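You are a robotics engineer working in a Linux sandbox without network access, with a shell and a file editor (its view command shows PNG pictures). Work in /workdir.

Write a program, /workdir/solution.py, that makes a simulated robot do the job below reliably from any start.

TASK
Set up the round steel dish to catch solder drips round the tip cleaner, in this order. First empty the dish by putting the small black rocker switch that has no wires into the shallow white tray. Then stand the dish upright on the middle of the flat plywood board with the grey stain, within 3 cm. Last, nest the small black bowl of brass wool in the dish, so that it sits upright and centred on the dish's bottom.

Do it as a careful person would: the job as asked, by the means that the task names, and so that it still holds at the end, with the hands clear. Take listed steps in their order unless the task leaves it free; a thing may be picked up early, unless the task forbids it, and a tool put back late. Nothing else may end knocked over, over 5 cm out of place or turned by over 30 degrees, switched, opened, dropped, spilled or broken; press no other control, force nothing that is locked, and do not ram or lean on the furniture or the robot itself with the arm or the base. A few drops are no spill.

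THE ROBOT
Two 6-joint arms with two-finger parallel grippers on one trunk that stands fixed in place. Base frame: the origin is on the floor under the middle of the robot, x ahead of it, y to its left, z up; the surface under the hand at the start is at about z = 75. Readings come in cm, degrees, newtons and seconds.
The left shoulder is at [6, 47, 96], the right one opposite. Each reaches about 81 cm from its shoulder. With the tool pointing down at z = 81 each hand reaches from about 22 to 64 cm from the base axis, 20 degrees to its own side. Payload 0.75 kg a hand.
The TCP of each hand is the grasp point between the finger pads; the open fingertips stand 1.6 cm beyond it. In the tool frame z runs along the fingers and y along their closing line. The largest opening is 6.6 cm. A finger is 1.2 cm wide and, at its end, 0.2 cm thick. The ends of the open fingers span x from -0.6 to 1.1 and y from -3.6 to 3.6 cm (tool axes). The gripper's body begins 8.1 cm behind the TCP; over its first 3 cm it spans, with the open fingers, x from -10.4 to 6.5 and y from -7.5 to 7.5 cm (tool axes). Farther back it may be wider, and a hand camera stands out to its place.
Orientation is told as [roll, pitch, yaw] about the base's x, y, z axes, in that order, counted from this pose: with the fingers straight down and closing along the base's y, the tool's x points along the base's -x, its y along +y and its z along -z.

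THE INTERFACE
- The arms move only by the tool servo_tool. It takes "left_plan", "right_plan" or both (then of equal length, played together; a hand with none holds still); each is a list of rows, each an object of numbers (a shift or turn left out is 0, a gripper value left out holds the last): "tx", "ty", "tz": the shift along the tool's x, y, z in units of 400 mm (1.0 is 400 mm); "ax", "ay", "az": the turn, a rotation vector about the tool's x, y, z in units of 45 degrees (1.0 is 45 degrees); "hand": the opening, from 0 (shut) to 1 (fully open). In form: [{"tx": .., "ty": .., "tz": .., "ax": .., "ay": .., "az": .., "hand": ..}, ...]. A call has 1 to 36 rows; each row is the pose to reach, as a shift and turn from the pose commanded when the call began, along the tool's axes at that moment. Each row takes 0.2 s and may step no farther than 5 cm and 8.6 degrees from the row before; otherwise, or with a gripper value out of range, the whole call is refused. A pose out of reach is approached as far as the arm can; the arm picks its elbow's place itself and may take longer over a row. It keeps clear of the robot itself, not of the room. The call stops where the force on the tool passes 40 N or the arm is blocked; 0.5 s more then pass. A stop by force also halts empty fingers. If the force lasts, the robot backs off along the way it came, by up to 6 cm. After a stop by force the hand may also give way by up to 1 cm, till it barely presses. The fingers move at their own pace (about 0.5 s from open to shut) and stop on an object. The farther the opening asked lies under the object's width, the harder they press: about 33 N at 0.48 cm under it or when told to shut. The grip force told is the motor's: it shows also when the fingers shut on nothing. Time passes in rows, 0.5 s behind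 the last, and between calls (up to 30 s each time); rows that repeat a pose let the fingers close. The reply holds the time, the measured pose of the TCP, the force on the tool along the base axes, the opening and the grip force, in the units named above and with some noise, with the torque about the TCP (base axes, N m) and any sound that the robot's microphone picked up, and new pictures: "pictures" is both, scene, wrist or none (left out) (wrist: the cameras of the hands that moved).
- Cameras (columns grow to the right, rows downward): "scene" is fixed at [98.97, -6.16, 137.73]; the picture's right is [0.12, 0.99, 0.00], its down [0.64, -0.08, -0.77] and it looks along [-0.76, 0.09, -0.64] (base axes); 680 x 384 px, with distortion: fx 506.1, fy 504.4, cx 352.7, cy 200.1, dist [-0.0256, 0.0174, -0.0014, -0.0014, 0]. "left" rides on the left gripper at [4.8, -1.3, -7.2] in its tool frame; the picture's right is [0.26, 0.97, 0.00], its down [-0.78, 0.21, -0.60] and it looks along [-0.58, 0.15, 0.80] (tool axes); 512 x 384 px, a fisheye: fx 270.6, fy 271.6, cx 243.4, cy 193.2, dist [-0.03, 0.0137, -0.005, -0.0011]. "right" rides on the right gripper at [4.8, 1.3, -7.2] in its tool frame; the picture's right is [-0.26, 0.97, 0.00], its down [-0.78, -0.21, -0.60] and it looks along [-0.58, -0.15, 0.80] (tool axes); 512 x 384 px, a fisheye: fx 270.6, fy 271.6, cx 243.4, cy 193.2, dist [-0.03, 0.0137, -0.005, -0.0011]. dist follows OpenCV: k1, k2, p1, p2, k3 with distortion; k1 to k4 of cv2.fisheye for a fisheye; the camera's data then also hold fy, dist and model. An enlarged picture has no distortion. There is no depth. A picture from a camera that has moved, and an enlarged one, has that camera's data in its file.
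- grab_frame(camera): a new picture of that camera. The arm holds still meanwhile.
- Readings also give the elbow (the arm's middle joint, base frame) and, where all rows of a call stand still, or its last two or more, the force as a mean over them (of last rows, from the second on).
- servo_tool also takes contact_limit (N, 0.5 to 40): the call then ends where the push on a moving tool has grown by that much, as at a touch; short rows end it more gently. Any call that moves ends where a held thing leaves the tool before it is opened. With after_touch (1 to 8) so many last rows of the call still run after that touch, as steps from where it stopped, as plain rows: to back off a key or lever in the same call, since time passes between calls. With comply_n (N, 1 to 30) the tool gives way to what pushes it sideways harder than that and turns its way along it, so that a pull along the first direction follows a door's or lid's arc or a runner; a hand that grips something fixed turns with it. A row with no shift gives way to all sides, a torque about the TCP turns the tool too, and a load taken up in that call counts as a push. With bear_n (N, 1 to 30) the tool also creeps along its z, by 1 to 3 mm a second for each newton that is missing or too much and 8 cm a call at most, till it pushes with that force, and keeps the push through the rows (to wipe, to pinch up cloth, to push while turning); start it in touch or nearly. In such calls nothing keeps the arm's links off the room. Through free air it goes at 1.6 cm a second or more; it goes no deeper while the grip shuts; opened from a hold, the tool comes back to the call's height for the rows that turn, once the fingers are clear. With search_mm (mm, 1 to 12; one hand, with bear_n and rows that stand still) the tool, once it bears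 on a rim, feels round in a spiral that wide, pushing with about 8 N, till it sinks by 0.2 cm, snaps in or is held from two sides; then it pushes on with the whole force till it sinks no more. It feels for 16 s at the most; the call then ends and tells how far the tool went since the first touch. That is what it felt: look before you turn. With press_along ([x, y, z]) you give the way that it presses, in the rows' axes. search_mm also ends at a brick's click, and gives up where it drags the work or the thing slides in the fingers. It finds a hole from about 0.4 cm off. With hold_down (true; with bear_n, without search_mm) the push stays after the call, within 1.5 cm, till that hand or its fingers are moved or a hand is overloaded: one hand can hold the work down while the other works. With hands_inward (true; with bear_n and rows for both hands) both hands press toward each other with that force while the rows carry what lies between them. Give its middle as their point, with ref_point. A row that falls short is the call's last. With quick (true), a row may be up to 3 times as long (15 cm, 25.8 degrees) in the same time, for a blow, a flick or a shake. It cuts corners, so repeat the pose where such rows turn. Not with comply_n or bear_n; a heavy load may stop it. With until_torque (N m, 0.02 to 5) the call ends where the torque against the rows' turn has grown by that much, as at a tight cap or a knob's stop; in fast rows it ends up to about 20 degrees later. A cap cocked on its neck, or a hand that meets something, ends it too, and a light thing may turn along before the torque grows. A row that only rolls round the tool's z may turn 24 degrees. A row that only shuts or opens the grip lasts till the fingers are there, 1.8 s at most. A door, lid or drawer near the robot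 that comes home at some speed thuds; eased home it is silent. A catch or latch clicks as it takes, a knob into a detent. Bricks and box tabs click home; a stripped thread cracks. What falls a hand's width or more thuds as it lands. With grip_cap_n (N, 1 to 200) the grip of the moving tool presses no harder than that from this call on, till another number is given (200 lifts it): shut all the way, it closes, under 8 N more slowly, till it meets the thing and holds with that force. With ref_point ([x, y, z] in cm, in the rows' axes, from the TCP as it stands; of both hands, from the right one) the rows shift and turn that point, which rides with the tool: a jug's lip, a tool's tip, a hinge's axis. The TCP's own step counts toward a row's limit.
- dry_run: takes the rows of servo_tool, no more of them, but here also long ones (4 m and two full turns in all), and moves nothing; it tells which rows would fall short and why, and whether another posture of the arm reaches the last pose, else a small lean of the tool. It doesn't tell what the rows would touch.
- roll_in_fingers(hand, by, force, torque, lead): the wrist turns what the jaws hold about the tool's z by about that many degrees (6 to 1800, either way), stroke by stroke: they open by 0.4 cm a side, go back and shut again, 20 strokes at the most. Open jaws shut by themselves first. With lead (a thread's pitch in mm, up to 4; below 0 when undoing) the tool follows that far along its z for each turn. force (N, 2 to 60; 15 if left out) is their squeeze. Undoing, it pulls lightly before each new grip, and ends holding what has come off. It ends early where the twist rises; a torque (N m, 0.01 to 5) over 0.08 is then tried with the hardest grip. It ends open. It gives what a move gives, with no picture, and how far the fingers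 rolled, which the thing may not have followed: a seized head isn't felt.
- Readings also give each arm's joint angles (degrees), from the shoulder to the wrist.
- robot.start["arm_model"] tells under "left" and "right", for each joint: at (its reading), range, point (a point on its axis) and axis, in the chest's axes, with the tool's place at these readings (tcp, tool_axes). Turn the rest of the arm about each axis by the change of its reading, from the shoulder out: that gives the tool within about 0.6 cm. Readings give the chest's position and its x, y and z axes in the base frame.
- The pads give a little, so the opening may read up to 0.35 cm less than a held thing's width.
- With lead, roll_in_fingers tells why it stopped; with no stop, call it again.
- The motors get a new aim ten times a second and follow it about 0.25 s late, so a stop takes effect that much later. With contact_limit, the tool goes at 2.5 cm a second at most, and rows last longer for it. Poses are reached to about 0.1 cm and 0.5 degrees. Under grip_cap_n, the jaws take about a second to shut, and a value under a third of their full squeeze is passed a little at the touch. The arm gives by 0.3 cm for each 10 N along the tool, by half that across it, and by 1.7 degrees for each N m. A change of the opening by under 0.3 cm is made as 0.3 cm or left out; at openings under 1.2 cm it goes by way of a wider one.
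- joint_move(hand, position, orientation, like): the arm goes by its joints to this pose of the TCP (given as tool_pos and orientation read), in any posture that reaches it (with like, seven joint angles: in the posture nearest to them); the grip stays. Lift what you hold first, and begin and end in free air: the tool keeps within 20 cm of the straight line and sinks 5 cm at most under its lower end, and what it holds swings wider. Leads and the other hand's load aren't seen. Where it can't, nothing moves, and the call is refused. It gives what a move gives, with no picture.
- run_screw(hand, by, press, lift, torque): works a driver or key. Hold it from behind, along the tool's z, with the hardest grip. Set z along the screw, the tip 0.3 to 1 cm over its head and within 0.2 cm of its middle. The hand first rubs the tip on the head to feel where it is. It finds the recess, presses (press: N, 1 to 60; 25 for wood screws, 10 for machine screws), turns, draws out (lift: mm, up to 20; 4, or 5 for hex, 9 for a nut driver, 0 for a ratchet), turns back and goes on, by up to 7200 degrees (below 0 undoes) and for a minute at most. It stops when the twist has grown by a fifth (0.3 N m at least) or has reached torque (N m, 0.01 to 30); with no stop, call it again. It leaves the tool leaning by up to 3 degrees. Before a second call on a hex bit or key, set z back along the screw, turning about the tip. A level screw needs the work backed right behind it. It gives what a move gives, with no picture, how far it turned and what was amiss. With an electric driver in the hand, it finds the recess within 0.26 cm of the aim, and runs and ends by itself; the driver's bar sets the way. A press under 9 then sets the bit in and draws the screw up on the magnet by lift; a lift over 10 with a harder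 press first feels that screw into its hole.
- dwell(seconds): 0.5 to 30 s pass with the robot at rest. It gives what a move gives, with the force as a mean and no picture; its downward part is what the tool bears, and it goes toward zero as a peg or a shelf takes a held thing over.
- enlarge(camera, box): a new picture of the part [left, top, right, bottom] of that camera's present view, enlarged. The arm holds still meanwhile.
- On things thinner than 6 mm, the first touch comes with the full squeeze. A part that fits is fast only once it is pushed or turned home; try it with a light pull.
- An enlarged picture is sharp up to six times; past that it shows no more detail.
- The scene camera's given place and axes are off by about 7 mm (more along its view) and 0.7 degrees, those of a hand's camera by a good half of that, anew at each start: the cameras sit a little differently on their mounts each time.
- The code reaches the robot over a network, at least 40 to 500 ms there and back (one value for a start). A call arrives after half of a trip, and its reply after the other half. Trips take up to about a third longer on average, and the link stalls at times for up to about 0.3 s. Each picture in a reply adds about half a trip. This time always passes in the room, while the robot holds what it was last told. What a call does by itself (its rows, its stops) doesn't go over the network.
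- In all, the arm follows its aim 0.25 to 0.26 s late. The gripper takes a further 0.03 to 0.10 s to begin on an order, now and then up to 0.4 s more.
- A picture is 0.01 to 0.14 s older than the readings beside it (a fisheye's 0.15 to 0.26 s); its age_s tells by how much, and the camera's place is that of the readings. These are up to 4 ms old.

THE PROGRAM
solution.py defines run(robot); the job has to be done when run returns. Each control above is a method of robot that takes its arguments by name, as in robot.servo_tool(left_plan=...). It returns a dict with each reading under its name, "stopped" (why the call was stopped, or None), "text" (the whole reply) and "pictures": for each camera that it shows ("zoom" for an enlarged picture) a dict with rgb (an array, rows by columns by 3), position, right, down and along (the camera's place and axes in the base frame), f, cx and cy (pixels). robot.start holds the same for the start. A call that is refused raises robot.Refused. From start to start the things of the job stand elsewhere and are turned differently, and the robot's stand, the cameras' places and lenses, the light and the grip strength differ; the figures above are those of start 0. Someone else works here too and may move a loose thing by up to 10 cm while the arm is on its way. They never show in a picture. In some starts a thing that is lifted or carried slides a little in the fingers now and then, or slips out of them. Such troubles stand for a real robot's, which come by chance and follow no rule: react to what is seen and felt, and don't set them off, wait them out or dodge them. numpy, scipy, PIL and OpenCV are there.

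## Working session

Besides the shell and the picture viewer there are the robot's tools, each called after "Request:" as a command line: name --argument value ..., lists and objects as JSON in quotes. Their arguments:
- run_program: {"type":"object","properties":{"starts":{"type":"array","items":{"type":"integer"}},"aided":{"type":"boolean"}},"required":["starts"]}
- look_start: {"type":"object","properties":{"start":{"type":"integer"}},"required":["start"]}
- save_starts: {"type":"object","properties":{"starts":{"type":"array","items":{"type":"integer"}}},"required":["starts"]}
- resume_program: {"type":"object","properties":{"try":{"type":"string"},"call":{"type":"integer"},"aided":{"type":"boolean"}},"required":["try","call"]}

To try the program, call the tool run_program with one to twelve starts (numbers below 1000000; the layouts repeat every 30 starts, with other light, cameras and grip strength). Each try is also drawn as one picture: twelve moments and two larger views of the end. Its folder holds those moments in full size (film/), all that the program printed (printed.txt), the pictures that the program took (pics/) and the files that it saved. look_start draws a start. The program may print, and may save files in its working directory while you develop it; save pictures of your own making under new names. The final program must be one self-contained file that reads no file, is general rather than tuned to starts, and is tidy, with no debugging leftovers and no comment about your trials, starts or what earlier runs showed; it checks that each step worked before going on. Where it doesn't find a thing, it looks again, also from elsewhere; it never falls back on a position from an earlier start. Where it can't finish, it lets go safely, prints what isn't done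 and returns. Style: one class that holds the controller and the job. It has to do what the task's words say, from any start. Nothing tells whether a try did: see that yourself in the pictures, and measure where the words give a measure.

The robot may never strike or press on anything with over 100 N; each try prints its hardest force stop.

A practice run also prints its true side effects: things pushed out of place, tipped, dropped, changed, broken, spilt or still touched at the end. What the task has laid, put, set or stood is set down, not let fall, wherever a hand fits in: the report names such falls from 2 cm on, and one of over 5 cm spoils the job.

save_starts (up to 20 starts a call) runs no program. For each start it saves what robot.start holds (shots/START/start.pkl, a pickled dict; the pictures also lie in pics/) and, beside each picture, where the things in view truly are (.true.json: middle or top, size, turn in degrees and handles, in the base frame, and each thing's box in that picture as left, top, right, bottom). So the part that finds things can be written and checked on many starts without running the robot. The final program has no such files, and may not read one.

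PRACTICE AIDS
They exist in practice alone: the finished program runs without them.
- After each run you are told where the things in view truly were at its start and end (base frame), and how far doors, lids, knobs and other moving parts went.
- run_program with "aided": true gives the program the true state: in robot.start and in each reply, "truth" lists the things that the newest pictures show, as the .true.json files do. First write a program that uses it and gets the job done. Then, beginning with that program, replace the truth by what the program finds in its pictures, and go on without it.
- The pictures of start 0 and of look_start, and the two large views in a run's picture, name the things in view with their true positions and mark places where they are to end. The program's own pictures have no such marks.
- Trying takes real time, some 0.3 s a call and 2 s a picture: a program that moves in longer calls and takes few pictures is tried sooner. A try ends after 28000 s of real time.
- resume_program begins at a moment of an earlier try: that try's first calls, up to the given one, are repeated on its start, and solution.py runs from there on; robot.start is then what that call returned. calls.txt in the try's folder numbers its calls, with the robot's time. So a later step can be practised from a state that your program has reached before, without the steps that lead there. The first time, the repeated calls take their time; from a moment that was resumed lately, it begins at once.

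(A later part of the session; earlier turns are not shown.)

Request:
run_program --starts '[30,31,32,33,34,35,36,37,38,39]' --aided true

```text
start 30: the program ran to its end; ended at 101 s after 42 calls; force stops 0; side effects: none; picture: runs/032_start30/film.png
truly, at the start (base frame, cm): spare rocker switch middle [53.0, 5.0, 76.5], turned -90.0 degrees; sleeve tray top [34.6, 21.7, 75.4], turned -86.0 degrees; steel dish middle [53.0, 5.0, 77.0], turned -90.0 degrees; plywood offcut middle [30.8, -11.1, 75.9], turned -89.0 degrees; brass wool tip cleaner middle [53.5, -13.8, 76.4], turned -64.0 degrees; sleeve tray middle [34.6, 21.7, 75.8], turned -86.0 degrees; wooden stick middle [31.0, 36.0, 75.2], turned -76.0 degrees; spare switch rocker middle [53.0, 5.0, 77.6], turned to -8.0 degrees (shut -8.0, open 8.0); pliers handle middle [36.8, 49.0, 75.5], turned to 41.0 degrees (shut 0.0, open 44.0); soldering iron rest middle [55.0, 43.0, 77.7], turned -86.0 degrees; sponge middle [66.0, -14.0, 76.6]; wax tin middle [66.0, -3.0, 76.0], turned -90.0 degrees; tape measure middle [66.0, 8.0, 78.3], turned -80.0 degrees; light bar middle [65.5, 34.5, 75.5], turned -90.0 degrees; flat-nose pliers middle [37.4, 55.1, 75.6], turned -90.0 degrees
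truly, at the end (base frame, cm): spare rocker switch middle [53.0, 5.0, 76.5], turned -90.0 degrees; sleeve tray top [34.6, 21.7, 75.4], turned -86.0 degrees; steel dish middle [53.0, 5.0, 77.0], turned -90.0 degrees; plywood offcut middle [30.8, -11.1, 75.9], turned -89.0 degrees; brass wool tip cleaner middle [53.5, -13.8, 76.4], turned -64.0 degrees; wooden stick middle [31.0, 36.0, 75.2], turned -76.0 degrees; sleeve tray middle [34.6, 21.7, 75.8], turned -86.0 degrees; pliers handle middle [36.8, 49.0, 75.5], turned to 41.0 degrees (shut 0.0, open 44.0); flat-nose pliers middle [37.4, 55.1, 75.6], turned -90.0 degrees; soldering iron rest middle [55.0, 43.0, 77.7], turned -86.0 degrees; hinged desk lid middle [45.0, -53.0, 72.9], turned to -0.0 degrees (shut 0.0, open 80.0); spare switch rocker middle [53.0, 5.0, 77.6], turned to -8.0 degrees (shut -8.0, open 8.0)
truly, parts that move: spare switch rocker turns from -8 (shut) to 8 (open) degrees: -8 at the start, -8 to -8 on the way, -8 at the end; pliers handle turns from 0 (shut) to 44 (open) degrees: 41 at the start, 41 to 41 on the way, 41 at the end; wired switch rocker turns from -8 (shut) to 8 (open) degrees: -8 at the start, -8 to -8 on the way, -8 at the end; hinged desk lid turns from 0 (shut) to 80 (open) degrees: -0 at the start, -0 to -0 on the way, -0 at the end
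-0.06  0.23 -0.04  0.15  0.17] q [50. 36. 64.  0. 57. -0.] F [-14.8, -15.8, -3.1] w 6.6
  [25|9] move right [40.76 -4.22 92.25] lean 9 err [-0.02  0.02  0.17  0.31 -0.12  0.15] q [51. 36. 64.  0. 71. 20.] F [-10.9, -12.9, -0.8] w 6.6
  [26|10] calib {'left': array([ 0.38,  0.56, -0.94, -1.79,  2.01, -1.72]), 'right': array([ 0.83, -0.07, -0.2 , -1.18, -0.1 ,  1.36]), 'scene': array([-1.31, -0.88,  0.65, -0.78, -0.58, -0.09])} n {'tray': 5, 'dish': 11, 'bowl': 8} 1.8s
  [26|10]    tray off [-0.31 -0.    0.  ] true tilt 0
  [26|10]    dish off [-0.35  0.14  0.05] true tilt 0
  [26|10]    bowl off [-0.15  0.2   0.  ] true tilt 0
  [27|10] move right [ 26. -30. 102.] lean 0 err [ 0.13 -0.06 -0.14  0.51 -0.54 -0.2 ] q [ 39. -18. 117.   1.  81.  -2.] F [9.6, 10.0, 2.6] w 6.6
  [28|11] see scene board False 0.17/0.82 0.43/0.79
  [29|11] move left [41.12  5.57 92.13] lean 7 err [ 0.1   0.4  -0.1   0.62  0.66  0.25] q [49. 36. 64.  2. 73.  2.] F [-14.6, 17.6, -3.1] w 6.6
  [30|12] see left board False 0.04/0.80 0.44/0.45
  [31|12] move left [ 26.  30. 102.] lean 0 err [-0.01 -0.4   0.18 -0.85 -0.78 -0.29] q [ 41. -18. 117.   2.  79.   2.] F [9.6, -10.6, 2.7] w 6.6
  [32|12] move right [40.76 -4.22 92.25] lean 9 err [ 0.16  0.06 -0.02 -0.84  0.43 -0.24] q [50. 37. 62.  1. 74. -1.] F [-14.0, -18.4, -1.9] w 6.6
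  [33|13] see right board False 0.14/0.77 0.34/0.68
  [34|13] move right [ 26. -30. 102.] lean 0 err [-0.12  0.1  -0.06  0.86 -0.48  0.5 ] q [ 40. -18. 117.   2.  81.  -2.] F [9.0, 9.2, 2.0] w 6.6
  [35|14] see scene board False 0.09/0.84 0.27/0.66
  [36|14] move left [41.12  5.57 92.13] lean 7 err [ 0.19  0.29 -0.06  0.9   0.51  0.21] q [49. 36. 63.  2. 74.  2.] F [-14.0, 16.5, -3.1] w 6.6
  [37|15] see left board False 0.05/0.79 0.85/0.34
  [38|15] move left [ 26.  30. 102.] lean 0 err [-0.11 -0.13 -0.02 -0.83 -0.25 -0.3 ] q [ 40. -19. 118.   2.  79.   1.] F [8.5, -9.0, 0.9] w 6.6
  [39|15] move right [40.76 -4.22 92.25] lean 9 err [ 0.08 -0.23 -0.03 -0.69  0.45 -0.52] q [50. 36. 63.  1. 73. -1.] F [-13.0, -17.6, -2.8] w 6.6
  [40|16] see right board False 0.13/0.82 0.71/0.34
  [41|16] move right [ 26. -30. 102.] lean 0 err [-0.17  0.23  0.03  0.59 -0.33  0.59] q [ 40. -18. 117.   1.  81.  -2.] F [9.4, 8.3, 2.4] w 6.6
  [42|17] see scene board False 0.23/0.77 0.54/1.00
Stopped: I can't find the board
switch to tray: NOT done
dish to board: NOT done
bowl to dish: NOT done
TRUE dish-board 27.42 bowl-dish 18.81 switch-tray 24.85 tilts [0, 0, 0] calls 42 pics 18

start 31: the program ran to its end; ended at 283 s after 139 calls; force stops 0; side effects: none; picture: runs/032_start31/film.png
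truly, at the start (base frame, cm): spare rocker switch middle [53.0, 10.0, 76.5], turned -90.0 degrees; sleeve tray top [36.1, 26.7, 75.4], turned -158.0 degrees; steel dish middle [53.0, 10.0, 77.0], turned -90.0 degrees; plywood offcut middle [38.0, -1.0, 75.9], turned -90.0 degrees; brass wool tip cleaner middle [54.9, -8.7, 76.4], turned -85.0 degrees; spare switch rocker middle [53.0, 10.0, 77.6], turned to -8.0 degrees (shut -8.0, open 8.0); sleeve tray middle [36.1, 26.7, 75.8], turned -158.0 degrees; sponge middle [66.0, -9.0, 76.6]; wax tin middle [66.0, 2.0, 76.0], turned -90.0 degrees; wooden stick middle [31.0, 41.0, 75.2], turned -76.0 degrees; tape measure middle [66.0, 13.0, 78.3], turned -80.0 degrees
truly, at the end (base frame, cm): spare rocker switch middle [36.1, 26.8, 76.5], turned -90.0 degrees; sleeve tray top [36.1, 26.7, 75.4], turned -158.0 degrees; steel dish middle [37.9, -1.3, 78.8], turned -114.0 degrees; plywood offcut middle [38.0, -1.0, 75.9], turned -90.0 degrees; brass wool tip cleaner middle [38.0, -1.1, 78.6], turned -80.0 degrees; spare switch rocker middle [36.1, 26.8, 77.6], turned to -8.0 degrees (shut -8.0, open 8.0); sleeve tray middle [36.1, 26.7, 75.8], turned -158.0 degrees; wooden stick middle [31.0, 41.0, 75.2], turned -76.0 degrees; pliers handle middle [36.8, 54.0, 75.5], turned to 41.0 degrees (shut 0.0, open 44.0); hinged desk lid middle [45.0, -48.0, 72.9], turned to -0.0 degrees (shut 0.0, open 80.0); flat-nose pliers middle [37.4, 60.1, 75.6], turned -90.0 degrees
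truly, parts that move: spare switch rocker turns from -8 (shut) to 8 (open) degrees: -8 at the start, -8 to -8 on the way, -8 at the end; pliers handle turns from 0 (shut) to 44 (open) degrees: 41 at the start, 41 to 41 on the way, 41 at the end; hinged desk lid turns from 0 (shut) to 80 (open) degrees: -0 at the start, -0 to -0 on the way, -0 at the end; wired switch rocker turns from -8 (shut) to 8 (open) degrees: -8 at the start, -8 to -8 on the way, -8 at the end; lid stay tube turns from -5 (shut) to 60 (open) degrees: -0.1 at the start, -0.1 to -0.1 on the way, -0.1 at the end
 scene dish True 0.97/1.00 [38.39 -1.17 76.85] tilt 0  off [0.29 0.03 0.1 ] true tilt 0
  [121|39] move right [54.9  -8.78 80.35] lean 16 err [ 0.14  0.15  0.25  0.45 -0.41 -0.4 ] q [37. 55. 52.  4. 58. -3.] F [19.0, 14.0, -7.9] w 5.95
  [122|39] carry True [38.47 -1.14 80.16] err [ 0.16 -0.01  4.94 -0.2  -0.44  0.05] q [55. 38. 76. -1. 51. 12.] F [15.2, 19.9, -4.7] w 5.95
  [123|40] hold bowl 0.90/0.71 slid [ 0.   -0.04 -0.02  0.81 -0.07 -0.54] tilt 1.4 off [ 0.1  -0.14  0.2 ] true tilt 0
  [123|40] see right dish True 0.94/0.38 [38.25 -1.32 76.81] tilt 0  off [ 0.15 -0.12  0.06] true tilt 0
  [124|40] trim True 1 err [-0.08  0.02 -0.09 -0.99 -0.69  0.58] q [55. 38. 76. -1. 51. 12.] F [10.1, 12.9, -6.7] w 5.95
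  [125|40] move right [38.41 -1.14 80.8 ] lean 17 err [ 0.01  0.18  0.27  0.01 -0.39  0.47] q [55. 41. 78.  0. 45. 11.] F [2.9, 4.0, 4.6] w 5.95
  [129|40] touch True 0.97(5) 0.55(4) 0.24(5) 0.18(8) 0.16(10) err [ 0.07  0.17  0.16  0.24 -0.45  0.23] q [54. 42. 78.  0. 44. 11.] F [-7.7, -14.2, 10.4] w 5.95
  [130|40] grip right 6.6 200 -> 6.57 0.2
  [131|40] move right [37.29 -2.49 86.  ] lean 17 err [-0.14 -0.03 -0.63 -0.51  0.18 -0.28] q [55. 34. 82.  0. 49. 12.] F [14.2, 17.4, -5.7] w 6.6
  [132|40] grip right 6.6 200 -> 6.6 0.1
   ## truth bowl [38.4, -1.2, 83.4] -> [38.0, -1.1, 78.6] tilt 0
  [133|41] see right board True 0.74/0.62 [38.22 -1.13 75.  ] tilt 0  off [ 0.22 -0.13  0.  ] true tilt 0
  [133|41] see right dish True 1.00/0.83 [38.08 -1.44 76.79] tilt 0  off [ 0.18 -0.14  0.04] true tilt 0
  [133|41] see right bowl True 0.97/1.00 [38.15 -1.29 77.3 ] tilt 0  off [ 0.15 -0.19  0.1 ] true tilt 0
  [133|41] DONE bowl [0.08 0.15 0.51]
  [134|41] move right [ 26. -30. 102.] lean 0 err [-0.08 -0.09 -0.11  0.32 -0.57  0.8 ] q [ 40. -18. 117.   2.  81.   2.] F [10.4, 10.6, 3.8] w 6.6
  [135|42] see scene board True 0.88/1.00 [38.17 -1.17 75.  ] tilt 0  off [ 0.17 -0.17 -0.  ] true tilt 0
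  [136|43] see scene tray True 0.79/1.00 [36.26 26.53 74.99] tilt 0  off [ 0.16 -0.17 -0.01] true tilt 0
  [137|44] see scene dish True 0.99/1.00 [38.19 -1.32 76.8 ] tilt 0  off [ 0.29 -0.02  0.05] true tilt 0
  [138|45] see scene bowl True 0.89/1.00 [38.27 -1.18 77.3 ] tilt 0  off [ 0.27 -0.08  0.1 ] true tilt 0
  [139|46] see scene switch True 0.96/1.00 [36.03 26.52 75.4 ] tilt 0  off [-0.07 -0.28  0.05] true tilt 0
switch to tray: done
dish to board: done
bowl to dish: done
TRUE dish-board 0.32 bowl-dish 0.22 switch-tray 0.10 tilts [0, 0, 0] calls 139 pics 47

start 32: the program ran to its end; ended at 315 s after 175 calls; force stops 0; side effects: none; picture: runs/032_start32/film.png
truly, at the start (base frame, cm): spare rocker switch middle [53.0, 10.0, 76.5], turned -90.0 degrees; sleeve tray top [36.0, 22.1, 75.4], turned 108.0 degrees; steel dish middle [53.0, 10.0, 77.0], turned -90.0 degrees; plywood offcut middle [33.2, -4.5, 75.9], turned 120.0 degrees; brass wool tip cleaner middle [51.9, -7.1, 76.4], turned -174.0 degrees; sleeve tray middle [36.0, 22.1, 75.8], turned 108.0 degrees; spare switch rocker middle [53.0, 10.0, 77.6], turned to -8.0 degrees (shut -8.0, open 8.0); wooden stick middle [31.0, 41.0, 75.2], turned -76.0 degrees; sponge middle [66.0, -9.0, 76.6]; wax tin middle [66.0, 2.0, 76.0], turned -90.0 degrees; tape measure middle [66.0, 13.0, 78.3], turned -80.0 degrees
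truly, at the end (base frame, cm): spare rocker switch middle [35.9, 22.1, 76.5], turned -90.0 degrees; sleeve tray top [36.0, 22.1, 75.4], turned 108.0 degrees; steel dish middle [33.2, -4.8, 78.8], turned -121.0 degrees; plywood offcut middle [33.2, -4.5, 75.9], turned 120.0 degrees; brass wool tip cleaner middle [33.3, -4.6, 78.6], turned -175.0 degrees; spare switch rocker middle [35.9, 22.1, 77.6], turned to -8.0 degrees (shut -8.0, open 8.0); sleeve tray middle [36.0, 22.1, 75.8], turned 108.0 degrees; wooden stick middle [31.0, 41.0, 75.2], turned -76.0 degrees; pliers handle middle [36.8, 54.0, 75.5], turned to 41.0 degrees (shut 0.0, open 44.0); hinged desk lid middle [45.0, -48.0, 72.9], turned to -0.0 degrees (shut 0.0, open 80.0); flat-nose pliers middle [37.4, 60.1, 75.6], turned -90.0 degrees; soldering iron rest middle [55.0, 47.9, 77.7], turned -86.0 degrees
truly, parts that move: spare switch rocker turns from -8 (shut) to 8 (open) degrees: -8 at the start, -8 to -8 on the way, -8 at the end; pliers handle turns from 0 (shut) to 44 (open) degrees: 41 at the start, 41 to 41 on the way, 41 at the end; hinged desk lid turns from 0 (shut) to 80 (open) degrees: -0 at the start, -0 to -0 on the way, -0 at the end; lid stay tube turns from -5 (shut) to 60 (open) degrees: -0.1 at the start, -0.1 to -0.1 on the way, -0.1 at the end
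 -8.] F [2.5, 1.2, -9.9] w 6.12
  [157|54] hold bowl 0.94/0.71 slid [ 0.01  0.06 -0.2  -0.06  0.63  0.06] tilt 0.8 off [0.11 0.08 0.21] true tilt 0
  [157|54] see right dish None 0.00/0.00
  [158|55] see scene dish None 0.00/0.00
  [159|55] carry True [33.1  -4.63 80.47] err [ 0.19 -0.01  4.6   0.17 -0.67 -0.26] q [ 55.  24. 104.  17.  25. -36.] F [8.5, 11.0, -8.2] w 6.12
  [160|56] hold bowl 0.98/0.72 slid [ 0.11  0.02  0.1   0.34  0.17 -0.41] tilt 1.1 off [0.06 0.03 0.11] true tilt 1
  [160|56] see right dish True 0.97/0.39 [33.16 -4.56 76.77] tilt 0  off [-0.04  0.04  0.02] true tilt 0
  [160|56] trim True 0 err [ 0.06 -0.01  0.   -0.14 -1.08 -0.06] q [ 55.  24. 104.  17.  25. -36.] F [8.5, 11.0, -8.2] w 6.12
  [161|56] move right [33.22 -4.63 81.23] lean 29 err [0.04 0.06 0.3  0.04 0.03 0.59] q [ 54.  29. 105.  25.  22. -44.] F [2.5, 3.0, 4.9] w 6.12
  [165|56] touch True 1.00(5) 0.53(5) 0.14(6) 0.11(8) 0.12(8) err [ 0.12  0.17  0.12  0.53 -0.38  0.  ] q [ 54.  30. 105.  27.  19. -46.] F [-2.5, -2.1, 7.9] w 6.12
  [166|56] grip right 6.6 200 -> 6.55 0.2
  [167|56] move right [32.4  -7.46 86.  ] lean 29 err [-0.15 -0.29 -0.46 -0.63  0.52 -0.22] q [ 53.  19. 111.  22.  25. -42.] F [8.2, 13.0, -7.1] w 6.59
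  [168|56] grip right 6.6 200 -> 6.59 0.1
   ## truth bowl [33.2, -4.6, 83.0] -> [33.3, -4.6, 78.6] tilt 0
  [169|57] see right board True 0.73/0.66 [33.33 -4.39 74.99] tilt 0  off [ 0.13  0.11 -0.01] true tilt 0
  [169|57] see right dish True 1.00/0.85 [33.23 -4.77 76.78] tilt 0  off [0.03 0.03 0.03] true tilt 0
  [169|57] see right bowl True 0.94/1.00 [33.37 -4.54 77.21] tilt 0  off [0.07 0.06 0.01] true tilt 0
  [169|57] DONE bowl [0.15 0.23 0.44]
  [170|57] move right [ 26. -30. 102.] lean 0 err [-0.34 -0.35 -0.34  0.13 -0.14 -0.15] q [ 41. -18. 118.  -2.  81.  -2.] F [-1.1, 1.5, -9.3] w 6.59
  [171|58] see scene board True 0.93/1.00 [33.26 -4.41 74.99] tilt 0  off [ 0.06  0.09 -0.01] true tilt 0
  [172|59] see scene tray True 1.00/1.00 [36.03 22.16 75.  ] tilt 0  off [ 0.03  0.06 -0.  ] true tilt 0
  [173|60] see scene dish True 0.88/1.00 [33.35 -4.68 76.78] tilt 0  off [0.15 0.12 0.03] true tilt 0
  [174|61] see scene bowl True 0.94/1.00 [33.39 -4.5  77.21] tilt 0  off [0.09 0.1  0.01] true tilt 0
  [175|62] see scene switch True 0.92/1.00 [35.85 22.29 75.4 ] tilt 0  off [-0.05  0.19  0.05] true tilt 0
switch to tray: done
dish to board: done
bowl to dish: done
TRUE dish-board 0.30 bowl-dish 0.22 switch-tray 0.10 tilts [0, 0, 0] calls 175 pics 63

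start 33: the program ran to its end; ended at 377 s after 199 calls; force stops 0; side effects: none; picture: runs/032_start33/film.png
truly, at the start (base frame, cm): spare rocker switch middle [53.0, 0.0, 76.5], turned -90.0 degrees; sleeve tray top [34.9, 10.5, 75.4], turned -98.0 degrees; steel dish middle [53.0, 0.0, 77.0], turned -90.0 degrees; plywood offcut middle [35.2, -15.1, 75.9], turned -94.0 degrees; brass wool tip cleaner middle [54.3, -13.6, 76.4], turned -38.0 degrees; sleeve tray middle [34.9, 10.5, 75.8], turned -98.0 degrees; wooden stick middle [31.0, 31.0, 75.2], turned -76.0 degrees; spare switch rocker middle [53.0, 0.0, 77.6], turned to -8.0 degrees (shut -8.0, open 8.0); sponge middle [66.0, -19.0, 76.6]; tape measure middle [66.0, 3.0, 78.3], turned -80.0 degrees; pliers handle middle [36.8, 44.0, 75.5], turned to 41.0 degrees (shut 0.0, open 44.0); soldering iron rest middle [55.0, 37.9, 77.7], turned -86.0 degrees; wax tin middle [66.0, -8.0, 76.0], turned -90.0 degrees; light bar middle [65.5, 29.5, 75.5], turned -90.0 degrees
truly, at the end (base frame, cm): spare rocker switch middle [34.8, 10.2, 76.5], turned -79.0 degrees; sleeve tray top [34.8, 10.4, 75.4], turned -98.0 degrees; steel dish middle [35.1, -15.3, 78.8], turned 14.0 degrees; plywood offcut middle [35.2, -15.1, 75.9], turned -94.0 degrees; brass wool tip cleaner middle [35.4, -15.1, 78.6], turned -30.0 degrees; wooden stick middle [31.0, 31.0, 75.2], turned -76.0 degrees; pliers handle middle [36.8, 44.0, 75.5], turned to 41.0 degrees (shut 0.0, open 44.0); spare switch rocker middle [34.8, 10.2, 77.6], turned to -8.0 degrees (shut -8.0, open 8.0); sleeve tray middle [34.8, 10.4, 75.8], turned -98.0 degrees; flat-nose pliers middle [37.4, 50.1, 75.6], turned -90.0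 degrees; soldering iron rest middle [55.0, 37.9, 77.7], turned -86.0 degrees; hinged desk lid middle [45.0, -58.0, 72.9], turned to -0.0 degrees (shut 0.0, open 80.0)
truly, parts that move: spare switch rocker turns from -8 (shut) to 8 (open) degrees: -8 at the start, -8 to -8 on the way, -8 at the end; pliers handle turns from 0 (shut) to 44 (open) degrees: 41 at the start, 41 to 41 on the way, 41 at the end; wired switch rocker turns from -8 (shut) to 8 (open) degrees: -8 at the start, -8 to -8 on the way, -8 at the end; hinged desk lid turns from 0 (shut) to 80 (open) degrees: -0 at the start, -0 to -0 on the way, -0 at the end
one 0.45/0.39 0.15/1.00 0.28/1.00
  [179|65] move right [ 53.75 -13.94  80.46] lean 8 err [ 0.03  0.02  0.02 -0.07  0.08 -0.01] q [36. 52. 58. -3. 61. -7.] F [7.8, 5.0, -9.2] w 5.94
  [180|65] carry True [ 34.69 -15.27  80.22] err [ 0.18 -0.06  4.71  0.09 -0.12 -0.51] q [ 49.  20. 106.  -2.  43.  -4.] F [11.9, 11.8, -6.8] w 5.94
  [181|66] hold bowl 0.98/0.72 slid [-0.03 -0.04 -0.06  0.91 -0.33 -0.3 ] tilt 1.1 off [-0.52 -0.07  0.18] true tilt 0
  [181|66] see right dish True 1.00/0.43 [ 34.57 -15.35  76.82] tilt 0  off [-0.53 -0.05  0.07] true tilt 0
  [184|66] trim True 3 err [-0.04 -0.07  0.04 -0.25 -0.67  0.12] q [ 49.  20. 107.  -2.  43.  -4.] F [7.0, 7.2, -7.9] w 5.94
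  [185|66] move right [ 34.69 -15.21  80.87] lean 8 err [ 0.15  0.21  0.44  0.44 -0.78  0.17] q [ 49.  24. 108.  -1.  37.  -5.] F [1.3, 2.6, 5.5] w 5.94
  [189|66] touch True 1.14(6) 0.51(1) 0.20(6) 0.14(10) 0.09(10) err [ 0.24  0.27  0.09  0.36 -0.88  0.4 ] q [ 49.  26. 108.  -1.  35.  -5.] F [2.8, 1.7, 10.1] w 5.94
  [190|66] grip right 6.6 200 -> 6.6 0.0
  [191|66] move right [ 34.1  -15.95  86.  ] lean 8 err [-0.37 -0.17 -0.62 -0.31  0.71 -0.04] q [ 49.  18. 109.  -1.  44.  -5.] F [-0.4, 0.9, -10.4] w 6.6
  [192|66] grip right 6.6 200 -> 6.6 0.1
   ## truth bowl [35.3, -15.4, 83.2] -> [35.4, -15.1, 78.6] tilt 0
  [193|67] see right board True 0.88/0.61 [ 34.7  -15.15  74.99] tilt 0  off [-0.5  -0.05 -0.01] true tilt 0
  [193|67] see right dish True 1.00/0.82 [ 34.51 -15.33  76.77] tilt 0  off [-0.59 -0.03  0.02] true tilt 0
  [193|67] see right bowl True 0.93/1.00 [ 34.84 -15.19  77.26] tilt 0  off [-0.56 -0.09  0.06] true tilt 0
  [193|67] DONE bowl [0.33 0.14 0.48]
  [194|67] move right [ 26. -30. 102.] lean 0 err [ 0.13 -0.06  0.29  0.15 -0.45  0.14] q [ 42. -18. 116.  -3.  79.  -4.] F [2.0, 2.0, -8.7] w 6.6
  [195|68] see scene board True 0.88/1.00 [ 34.73 -15.26  74.99] tilt 0  off [-0.47 -0.16 -0.01] true tilt 0
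  [196|69] see scene tray True 1.00/1.00 [34.57 10.21 75.02] tilt 0  off [-0.23 -0.19  0.02] true tilt 0
  [197|70] see scene dish True 0.67/1.00 [ 34.77 -15.35  76.78] tilt 0  off [-0.33 -0.05  0.03] true tilt 0
  [198|71] see scene bowl True 0.96/1.00 [ 35.02 -15.21  77.26] tilt 0  off [-0.38 -0.11  0.06] true tilt 0
  [199|72] see scene switch True 0.94/1.00 [34.4  10.02 75.41] tilt 0  off [-0.4  -0.18  0.06] true tilt 0
switch to tray: done
dish to board: done
bowl to dish: done
TRUE dish-board 0.22 bowl-dish 0.36 switch-tray 0.20 tilts [0, 0, 0] calls 199 pics 73

start 34: the program ran to its end; ended at 217 s after 142 calls; force stops 0; side effects: none; picture: runs/032_start34/film.png
truly, at the start (base frame, cm): spare rocker switch middle [53.0, 10.0, 76.5], turned -90.0 degrees; sleeve tray top [38.0, 24.8, 75.4], turned -75.0 degrees; steel dish middle [53.0, 10.0, 77.0], turned -90.0 degrees; plywood offcut middle [32.7, -4.1, 75.9], turned -89.0 degrees; brass wool tip cleaner middle [53.7, -2.1, 76.4], turned -58.0 degrees; sleeve tray middle [38.0, 24.8, 75.8], turned -75.0 degrees; wooden stick middle [31.0, 41.0, 75.2], turned -76.0 degrees; spare switch rocker middle [53.0, 10.0, 77.6], turned to -8.0 degrees (shut -8.0, open 8.0); soldering iron rest middle [55.0, 47.9, 77.7], turned -86.0 degrees; pliers handle middle [36.8, 54.0, 75.5], turned to 41.0 degrees (shut 0.0, open 44.0); tape measure middle [66.0, 13.0, 78.3], turned -80.0 degrees; sponge middle [66.0, -9.0, 76.6]; light bar middle [65.5, 39.5, 75.5], turned -90.0 degrees; wax tin middle [66.0, 2.0, 76.0], turned -90.0 degrees; flat-nose pliers middle [37.4, 60.1, 75.6], turned -90.0 degrees
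truly, at the end (base frame, cm): spare rocker switch middle [37.7, 25.0, 76.5], turned -91.0 degrees; sleeve tray top [38.0, 24.8, 75.4], turned -75.0 degrees; steel dish middle [32.4, -4.4, 78.8], turned -123.0 degrees; plywood offcut middle [32.7, -4.1, 75.9], turned -89.0 degrees; brass wool tip cleaner middle [32.6, -4.2, 78.6], turned -40.0 degrees; spare switch rocker middle [37.7, 25.0, 77.6], turned to -8.0 degrees (shut -8.0, open 8.0); wooden stick middle [31.0, 41.0, 75.2], turned -76.0 degrees; sleeve tray middle [38.0, 24.8, 75.8], turned -75.0 degrees; hinged desk lid middle [45.0, -48.0, 72.9], turned to -0.0 degrees (shut 0.0, open 80.0)
truly, parts that move: spare switch rocker turns from -8 (shut) to 8 (open) degrees: -8 at the start, -8 to -8 on the way, -8 at the end; pliers handle turns from 0 (shut) to 44 (open) degrees: 41 at the start, 41 to 41 on the way, 41 at the end; hinged desk lid turns from 0 (shut) to 80 (open) degrees: -0 at the start, -0 to -0 on the way, -0 at the end; wired switch rocker turns from -8 (shut) to 8 (open) degrees: -8 at the start, -8 to -8 on the way, -8 at the end; lid stay tube turns from -5 (shut) to 60 (open) degrees: -0.1 at the start, -0.1 to -0.1 on the way, -0.1 at the end
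|39] hold bowl 0.96/0.71 slid [ 0.    0.08 -0.07 -0.24  0.33  0.23] tilt 0.2 off [-0.11  0.02  0.04] true tilt 0
  [118|39] see right dish None 0.00/0.00
  [119|40] see scene dish True 0.72/1.00 [32.57 -4.09 76.93] tilt 0  off [0.07 0.11 0.18] true tilt 0
  [120|40] carry True [32.41 -4.53 80.66] err [-0.01  0.03  4.65 -0.42 -0.1   0.15] q [ 57.  24. 102.   5.  31.  -7.] F [11.7, 16.0, -5.9] w 6.05
  [121|41] hold bowl 1.00/0.71 slid [ 0.12 -0.02 -0.13  0.45  0.36 -0.47] tilt 1.1 off [-0.16 -0.16  0.24] true tilt 1
  [121|41] see right dish True 1.00/0.53 [32.37 -4.3  76.86] tilt 0  off [-0.13 -0.1   0.11] true tilt 0
  [126|41] trim True 5 err [-0.04  0.03  0.06  0.15 -0.73  0.69] q [ 56.  24. 102.   6.  29.  -8.] F [5.4, 7.3, -7.1] w 6.05
  [127|41] move right [32.44 -4.27 81.23] lean 25 err [ 0.18  0.2   0.37  0.63 -0.52  0.48] q [ 56.  28. 103.   7.  24.  -9.] F [0.2, 2.4, 4.9] w 6.05
  [132|41] touch True 1.07(5) 0.63(4) 0.33(5) 0.14(8) 0.14(9) 0.12(11) err [ 0.2   0.13  0.12  0.55 -0.52 -0.1 ] q [ 56.  29. 103.   7.  22.  -8.] F [3.8, 3.6, 10.7] w 6.05
  [133|41] grip right 6.6 200 -> 6.6 0.1
  [134|41] move right [31.4  -6.32 86.  ] lean 25 err [-0.36 -0.39 -0.99 -0.7   0.88 -0.07] q [ 56.  20. 109.   7.  27.  -8.] F [8.7, 13.8, -7.2] w 6.6
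  [135|41] grip right 6.6 200 -> 6.6 0.1
   ## truth bowl [32.5, -4.4, 83.2] -> [32.6, -4.2, 78.6] tilt 0
  [136|42] see right board None 0.58/0.68 0.58/0.68 0.58/0.68
  [136|42] see right dish True 1.00/0.81 [32.26 -4.43 76.81] tilt 0  off [-0.14 -0.03  0.06] true tilt 0
  [136|42] see right bowl True 0.99/1.00 [32.46 -4.3  77.34] tilt 0  off [-0.14 -0.1   0.14] true tilt 0
  [136|42] DONE bowl [0.2  0.13 0.53]
  [137|42] move right [ 26. -30. 102.] lean 0 err [-0.36 -0.24 -0.18 -0.13  0.35  0.25] q [ 39. -18. 117.   4.  82.  -4.] F [1.2, 2.2, -9.5] w 6.6
  [138|43] see scene board True 0.91/1.00 [32.67 -4.2  75.  ] tilt 0  off [-0.03 -0.1   0.  ] true tilt 0
  [139|44] see scene tray True 1.00/1.00 [37.75 24.69 75.02] tilt 0  off [-0.25 -0.11  0.02] true tilt 0
  [140|45] see scene dish True 0.81/1.00 [32.41 -4.31 76.81] tilt 0  off [0.01 0.1  0.06] true tilt 0
  [141|46] see scene bowl True 0.94/1.00 [32.61 -4.15 77.34] tilt 0  off [0.01 0.05 0.14] true tilt 0
  [142|47] see scene switch True 1.00/1.00 [37.44 24.76 75.41] tilt 0  off [-0.26 -0.24  0.06] true tilt 0
switch to tray: done
dish to board: done
bowl to dish: done
TRUE dish-board 0.42 bowl-dish 0.28 switch-tray 0.36 tilts [0, 0, 0] calls 142 pics 48

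start 35: the program ran to its end; ended at 225 s after 131 calls; force stops 0; side effects: none; picture: runs/032_start35/film.png
truly, at the start (base frame, cm): spare rocker switch middle [53.0, 0.0, 76.5], turned -90.0 degrees; sleeve tray top [37.1, 11.7, 75.4], turned -143.0 degrees; steel dish middle [53.0, 0.0, 77.0], turned -90.0 degrees; plywood offcut middle [33.4, -8.0, 75.9], turned -6.0 degrees; brass wool tip cleaner middle [51.1, -21.5, 76.4], turned 179.0 degrees; sleeve tray middle [37.1, 11.7, 75.8], turned -143.0 degrees; spare switch rocker middle [53.0, 0.0, 77.6], turned to -8.0 degrees (shut -8.0, open 8.0); wooden stick middle [31.0, 31.0, 75.2], turned -76.0 degrees; sponge middle [66.0, -19.0, 76.6]; wax tin middle [66.0, -8.0, 76.0], turned -90.0 degrees; tape measure middle [66.0, 3.0, 78.3], turned -80.0 degrees
truly, at the end (base frame, cm): spare rocker switch middle [36.9, 11.3, 76.5], turned -77.0 degrees; sleeve tray top [37.1, 11.7, 75.4], turned -143.0 degrees; steel dish middle [33.2, -8.1, 78.8], turned -88.0 degrees; plywood offcut middle [33.4, -8.0, 75.9], turned -6.0 degrees; brass wool tip cleaner middle [33.2, -7.9, 78.6], turned -155.0 degrees; wooden stick middle [31.0, 31.0, 75.2], turned -76.0 degrees; pliers handle middle [36.8, 44.0, 75.5], turned to 41.0 degrees (shut 0.0, open 44.0); spare switch rocker middle [37.0, 11.3, 77.6], turned to -8.0 degrees (shut -8.0, open 8.0); sleeve tray middle [37.1, 11.7, 75.8], turned -143.0 degrees; flat-nose pliers middle [37.4, 50.1, 75.6], turned -90.0 degrees; wired rocker switch middle [24.8, 57.8, 75.9], turned -36.0 degrees; soldering iron rest middle [55.0, 38.0, 77.7], turned -86.0 degrees; hinged desk lid middle [45.0, -58.0, 72.9], turned to -0.0 degrees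 (shut 0.0, open 80.0)
truly, parts that move: spare switch rocker turns from -8 (shut) to 8 (open) degrees: -8 at the start, -8 to -8 on the way, -8 at the end; pliers handle turns from 0 (shut) to 44 (open) degrees: 41 at the start, 41 to 41 on the way, 41 at the end; wired switch rocker turns from -8 (shut) to 8 (open) degrees: -8 at the start, -8 to -8 on the way, -8 at the end; hinged desk lid turns from 0 (shut) to 80 (open) degrees: -0 at the start, -0 to -0 on the way, -0 at the end
lid [-0.03 -0.05  0.04  0.2  -0.35 -0.01] tilt 0.3 off [-0.64  0.23  0.21] true tilt 0
  [110|37] see right dish None 0.00/0.00
  [111|38] see scene dish True 0.90/0.40 [32.77 -8.   77.  ] tilt 0  off [-0.43  0.1   0.25] true tilt 0
  [112|38] carry True [32.88 -7.65 80.45] err [ 0.1   0.04  4.71 -0.31 -0.24 -0.25] q [56. 32. 84. -2. 63. -4.] F [-5.5, -9.3, 1.5] w 6.08
  [113|39] hold bowl 1.00/0.75 slid [ 0.03 -0.07 -0.09  1.67  0.41 -0.01] tilt 2.1 off [-0.66  0.08  0.21] true tilt 0
  [113|39] see right dish True 0.90/0.42 [32.48 -7.89 76.89] tilt 0  off [-0.72  0.21  0.14] true tilt 0
  [115|39] trim True 2 err [ 0.03  0.08 -0.2  -1.52 -0.54  0.29] q [56. 33. 84. -1. 64. -5.] F [-1.5, -5.0, 1.8] w 6.08
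  [116|39] move right [32.66 -7.62 80.95] lean 2 err [ 0.08  0.16  0.52  0.19  0.03 -0.06] q [55. 36. 86.  1. 57. -6.] F [1.7, 3.4, 3.7] w 6.08
  [121|39] touch True 1.22(4) 0.81(3) 0.38(5) 0.16(7) 0.02(9) -0.07(11) err [ 0.07  0.21 -0.07  0.52 -0.19 -0.11] q [56. 37. 87.  1. 55. -6.] F [1.7, 3.9, 10.9] w 6.08
  [122|39] grip right 6.6 200 -> 6.59 0.1
  [123|39] move right [32.87 -7.6  86.  ] lean 2 err [-0.29 -0.6  -0.91 -0.7   0.75  0.19] q [55. 31. 86.  1. 62. -6.] F [-1.3, -1.5, -8.9] w 6.59
  [124|39] grip right 6.6 200 -> 6.59 0.1
   ## truth bowl [33.5, -8.0, 83.4] -> [33.2, -7.9, 78.6] tilt 0
  [125|40] see right board True 0.81/0.55 [32.78 -7.83 75.  ] tilt 0  off [-0.62  0.17  0.  ] true tilt 0
  [125|40] see right dish True 0.98/0.82 [32.53 -7.89 76.79] tilt 0  off [-0.67  0.21  0.04] true tilt 0
  [125|40] see right bowl True 0.96/1.00 [32.56 -7.74 77.37] tilt 0  off [-0.64  0.16  0.17] true tilt 0
  [125|40] DONE bowl [0.04 0.15 0.57]
  [126|40] move right [ 26. -30. 102.] lean 0 err [-0.07  0.08  0.17  0.21 -0.18  0.19] q [ 41. -17. 116.  -2.  81.   0.] F [7.8, 7.6, 0.0] w 6.59
  [127|41] see scene board True 0.98/1.00 [32.8  -7.81 75.  ] tilt 0  off [-0.6   0.19 -0.  ] true tilt 0
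  [128|42] see scene tray True 1.00/1.00 [36.47 11.87 74.99] tilt 0  off [-0.63  0.17 -0.01] true tilt 0
  [129|43] see scene dish True 0.90/1.00 [32.71 -7.95 76.8 ] tilt 0  off [-0.49  0.15  0.05] true tilt 0
  [130|44] see scene bowl True 0.96/1.00 [32.79 -7.8  77.37] tilt 0  off [-0.41  0.1   0.17] true tilt 0
  [131|45] see scene switch True 0.90/1.00 [36.25 11.59 75.4 ] tilt 0  off [-0.65  0.29  0.05] true tilt 0
switch to tray: done
dish to board: done
bowl to dish: done
TRUE dish-board 0.22 bowl-dish 0.20 switch-tray 0.45 tilts [0, 0, 0] calls 131 pics 46

start 36: the program ran to its end; ended at 312 s after 170 calls; force stops 0; side effects: none; picture: runs/032_start36/film.png
truly, at the start (base frame, cm): spare rocker switch middle [53.0, 0.0, 76.5], turned -90.0 degrees; sleeve tray top [36.3, 8.2, 75.4], turned -9.0 degrees; steel dish middle [53.0, 0.0, 77.0], turned -90.0 degrees; plywood offcut middle [34.0, -11.5, 75.9], turned -108.0 degrees; brass wool tip cleaner middle [54.8, -21.6, 76.4], turned -160.0 degrees; sleeve tray middle [36.3, 8.2, 75.8], turned -9.0 degrees; wooden stick middle [31.0, 31.0, 75.2], turned -76.0 degrees; spare switch rocker middle [53.0, 0.0, 77.6], turned to -8.0 degrees (shut -8.0, open 8.0)
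truly, at the end (base frame, cm): spare rocker switch middle [36.0, 7.7, 76.5], turned -78.0 degrees; sleeve tray top [36.3, 8.2, 75.4], turned -9.0 degrees; steel dish middle [34.4, -11.4, 78.8], turned -71.0 degrees; plywood offcut middle [34.0, -11.5, 75.9], turned -108.0 degrees; brass wool tip cleaner middle [34.5, -11.4, 78.6], turned -133.0 degrees; wooden stick middle [31.0, 31.0, 75.2], turned -76.0 degrees; pliers handle middle [36.8, 44.0, 75.5], turned to 41.0 degrees (shut 0.0, open 44.0); spare switch rocker middle [36.0, 7.7, 77.6], turned to -8.0 degrees (shut -8.0, open 8.0); flat-nose pliers middle [37.4, 50.1, 75.6], turned -90.0 degrees; sleeve tray middle [36.3, 8.2, 75.8], turned -9.0 degrees; wired switch rocker middle [24.2, 57.1, 76.5], turned to -8.0 degrees (shut -8.0, open 8.0); wired rocker switch middle [24.8, 57.8, 75.9], turned -36.0 degrees; soldering iron rest middle [55.0, 37.9, 77.7], turned -86.0 degrees; hinged desk lid middle [45.0, -58.0, 72.9], turned to -0.0 degrees (shut 0.0, open 80.0)
truly, parts that move: spare switch rocker turns from -8 (shut) to 8 (open) degrees: -8 at the start, -8 to -8 on the way, -8 at the end; pliers handle turns from 0 (shut) to 44 (open) degrees: 41 at the start, 41 to 41 on the way, 41 at the end; wired switch rocker turns from -8 (shut) to 8 (open) degrees: -8 at the start, -8 to -8 on the way, -8 at the end; lid stay tube turns from -5 (shut) to 60 (open) degrees: -0.1 at the start, -0.1 to -0.1 on the way, -0.1 at the end; hinged desk lid turns from 0 (shut) to 80 (open) degrees: -0 at the start, -0 to -0 on the way, -0 at the end
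33 [ 34.64 -11.47  76.8 ] tilt 0  off [ 0.24 -0.07  0.05] true tilt 0
  [153|51] move right [ 45.8  -16.65  82.98] lean 0 err [-0.14 -0.12 -0.18 -0.04  0.22 -0.01] q [39. 38. 79. -4. 63.  0.] F [-1.2, -1.8, -11.1] w 5.99
  [154|51] carry True [ 34.47 -11.21  80.15] err [ 0.28  0.35  5.03  0.1  -0.71  0.29] q [53. 29. 89. -4. 61.  4.] F [12.0, 14.1, -5.8] w 5.95
  [155|52] hold bowl 0.98/0.72 slid [ 0.01  0.02 -0.09  0.88  0.73  0.01] tilt 1.4 off [-0.01 -0.08  0.22] true tilt 0
  [155|52] see right dish True 0.97/0.51 [ 34.4  -11.42  76.96] tilt 0  off [-0.   -0.02  0.21] true tilt 0
  [156|52] trim True 1 err [-0.02  0.03  0.13 -1.98 -0.55  0.26] q [53. 29. 89. -5. 62.  4.] F [4.5, 5.5, -7.1] w 5.95
  [157|52] move right [ 34.58 -11.23  80.92] lean 1 err [ 0.05  0.16 -0.04 -0.02  0.34  0.03] q [53. 33. 92. -2. 54.  2.] F [1.5, 2.3, 5.4] w 5.95
  [160|52] touch True 0.66(5) 0.21(4) 0.12(9) 0.09(10) err [ 0.15  0.04  0.09  0.43 -0.25  0.32] q [52. 33. 93. -2. 52.  2.] F [-0.3, -2.4, 9.8] w 5.95
  [161|52] grip right 6.6 200 -> 6.6 0.1
  [162|52] move right [ 34.65 -11.38  86.  ] lean 2 err [-0.4  -0.15 -0.31 -0.36  0.21  0.42] q [53. 28. 91. -2. 61.  2.] F [-1.7, -1.4, -9.4] w 6.6
  [163|52] grip right 6.6 200 -> 6.6 0.1
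   ## truth bowl [34.6, -11.0, 83.5] -> [34.5, -11.4, 78.6] tilt 0
  [164|53] see right board True 0.85/0.61 [ 34.08 -11.52  75.  ] tilt 0  off [ 0.08 -0.02  0.  ] true tilt 0
  [164|53] see right dish True 0.92/0.82 [ 34.42 -11.43  76.83] tilt 0  off [ 0.02 -0.03  0.08] true tilt 0
  [164|53] see right bowl True 1.00/1.00 [ 34.57 -11.41  77.33] tilt 0  off [ 0.07 -0.01  0.13] true tilt 0
  [164|53] DONE bowl [0.16 0.03 0.5 ]
  [165|53] move right [ 26. -30. 102.] lean 0 err [-0.04  0.07  0.19  0.7  -0.31 -0.13] q [ 42. -18. 116.  -4.  80.   0.] F [8.9, 9.9, 2.9] w 6.6
  [166|54] see scene board True 0.86/1.00 [ 34.1  -11.62  75.  ] tilt 0  off [ 0.1  -0.12 -0.  ] true tilt 0
  [167|55] see scene tray True 1.00/1.00 [36.45  8.05 75.02] tilt 0  off [ 0.15 -0.15  0.02] true tilt 0
  [168|56] see scene dish True 0.76/1.00 [ 34.72 -11.47  76.84] tilt 0  off [ 0.32 -0.07  0.09] true tilt 0
  [169|57] see scene bowl True 0.96/1.00 [ 34.84 -11.44  77.33] tilt 0  off [ 0.34 -0.04  0.13] true tilt 0
  [170|58] see scene switch True 0.92/1.00 [36.07  7.58 75.41] tilt 0  off [ 0.07 -0.12  0.06] true tilt 0
switch to tray: done
dish to board: done
bowl to dish: done
TRUE dish-board 0.41 bowl-dish 0.10 switch-tray 0.58 tilts [0, 0, 0] calls 170 pics 59

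start 37: the program ran to its end; ended at 211 s after 134 calls; force stops 0; side effects: none; picture: runs/032_start37/film.png
truly, at the start (base frame, cm): spare rocker switch middle [53.0, 5.0, 76.5], turned -90.0 degrees; sleeve tray top [37.0, 17.9, 75.4], turned 117.0 degrees; steel dish middle [53.0, 5.0, 77.0], turned -90.0 degrees; plywood offcut middle [32.6, -11.3, 75.9], turned 0.0 degrees; brass wool tip cleaner middle [54.0, -12.4, 76.4], turned -28.0 degrees; spare switch rocker middle [53.0, 5.0, 77.6], turned to -8.0 degrees (shut -8.0, open 8.0); sleeve tray middle [37.0, 17.9, 75.8], turned 117.0 degrees; sponge middle [66.0, -14.0, 76.6]; wooden stick middle [31.0, 36.0, 75.2], turned -76.0 degrees; wax tin middle [66.0, -3.0, 76.0], turned -90.0 degrees; tape measure middle [66.0, 8.0, 78.3], turned -80.0 degrees
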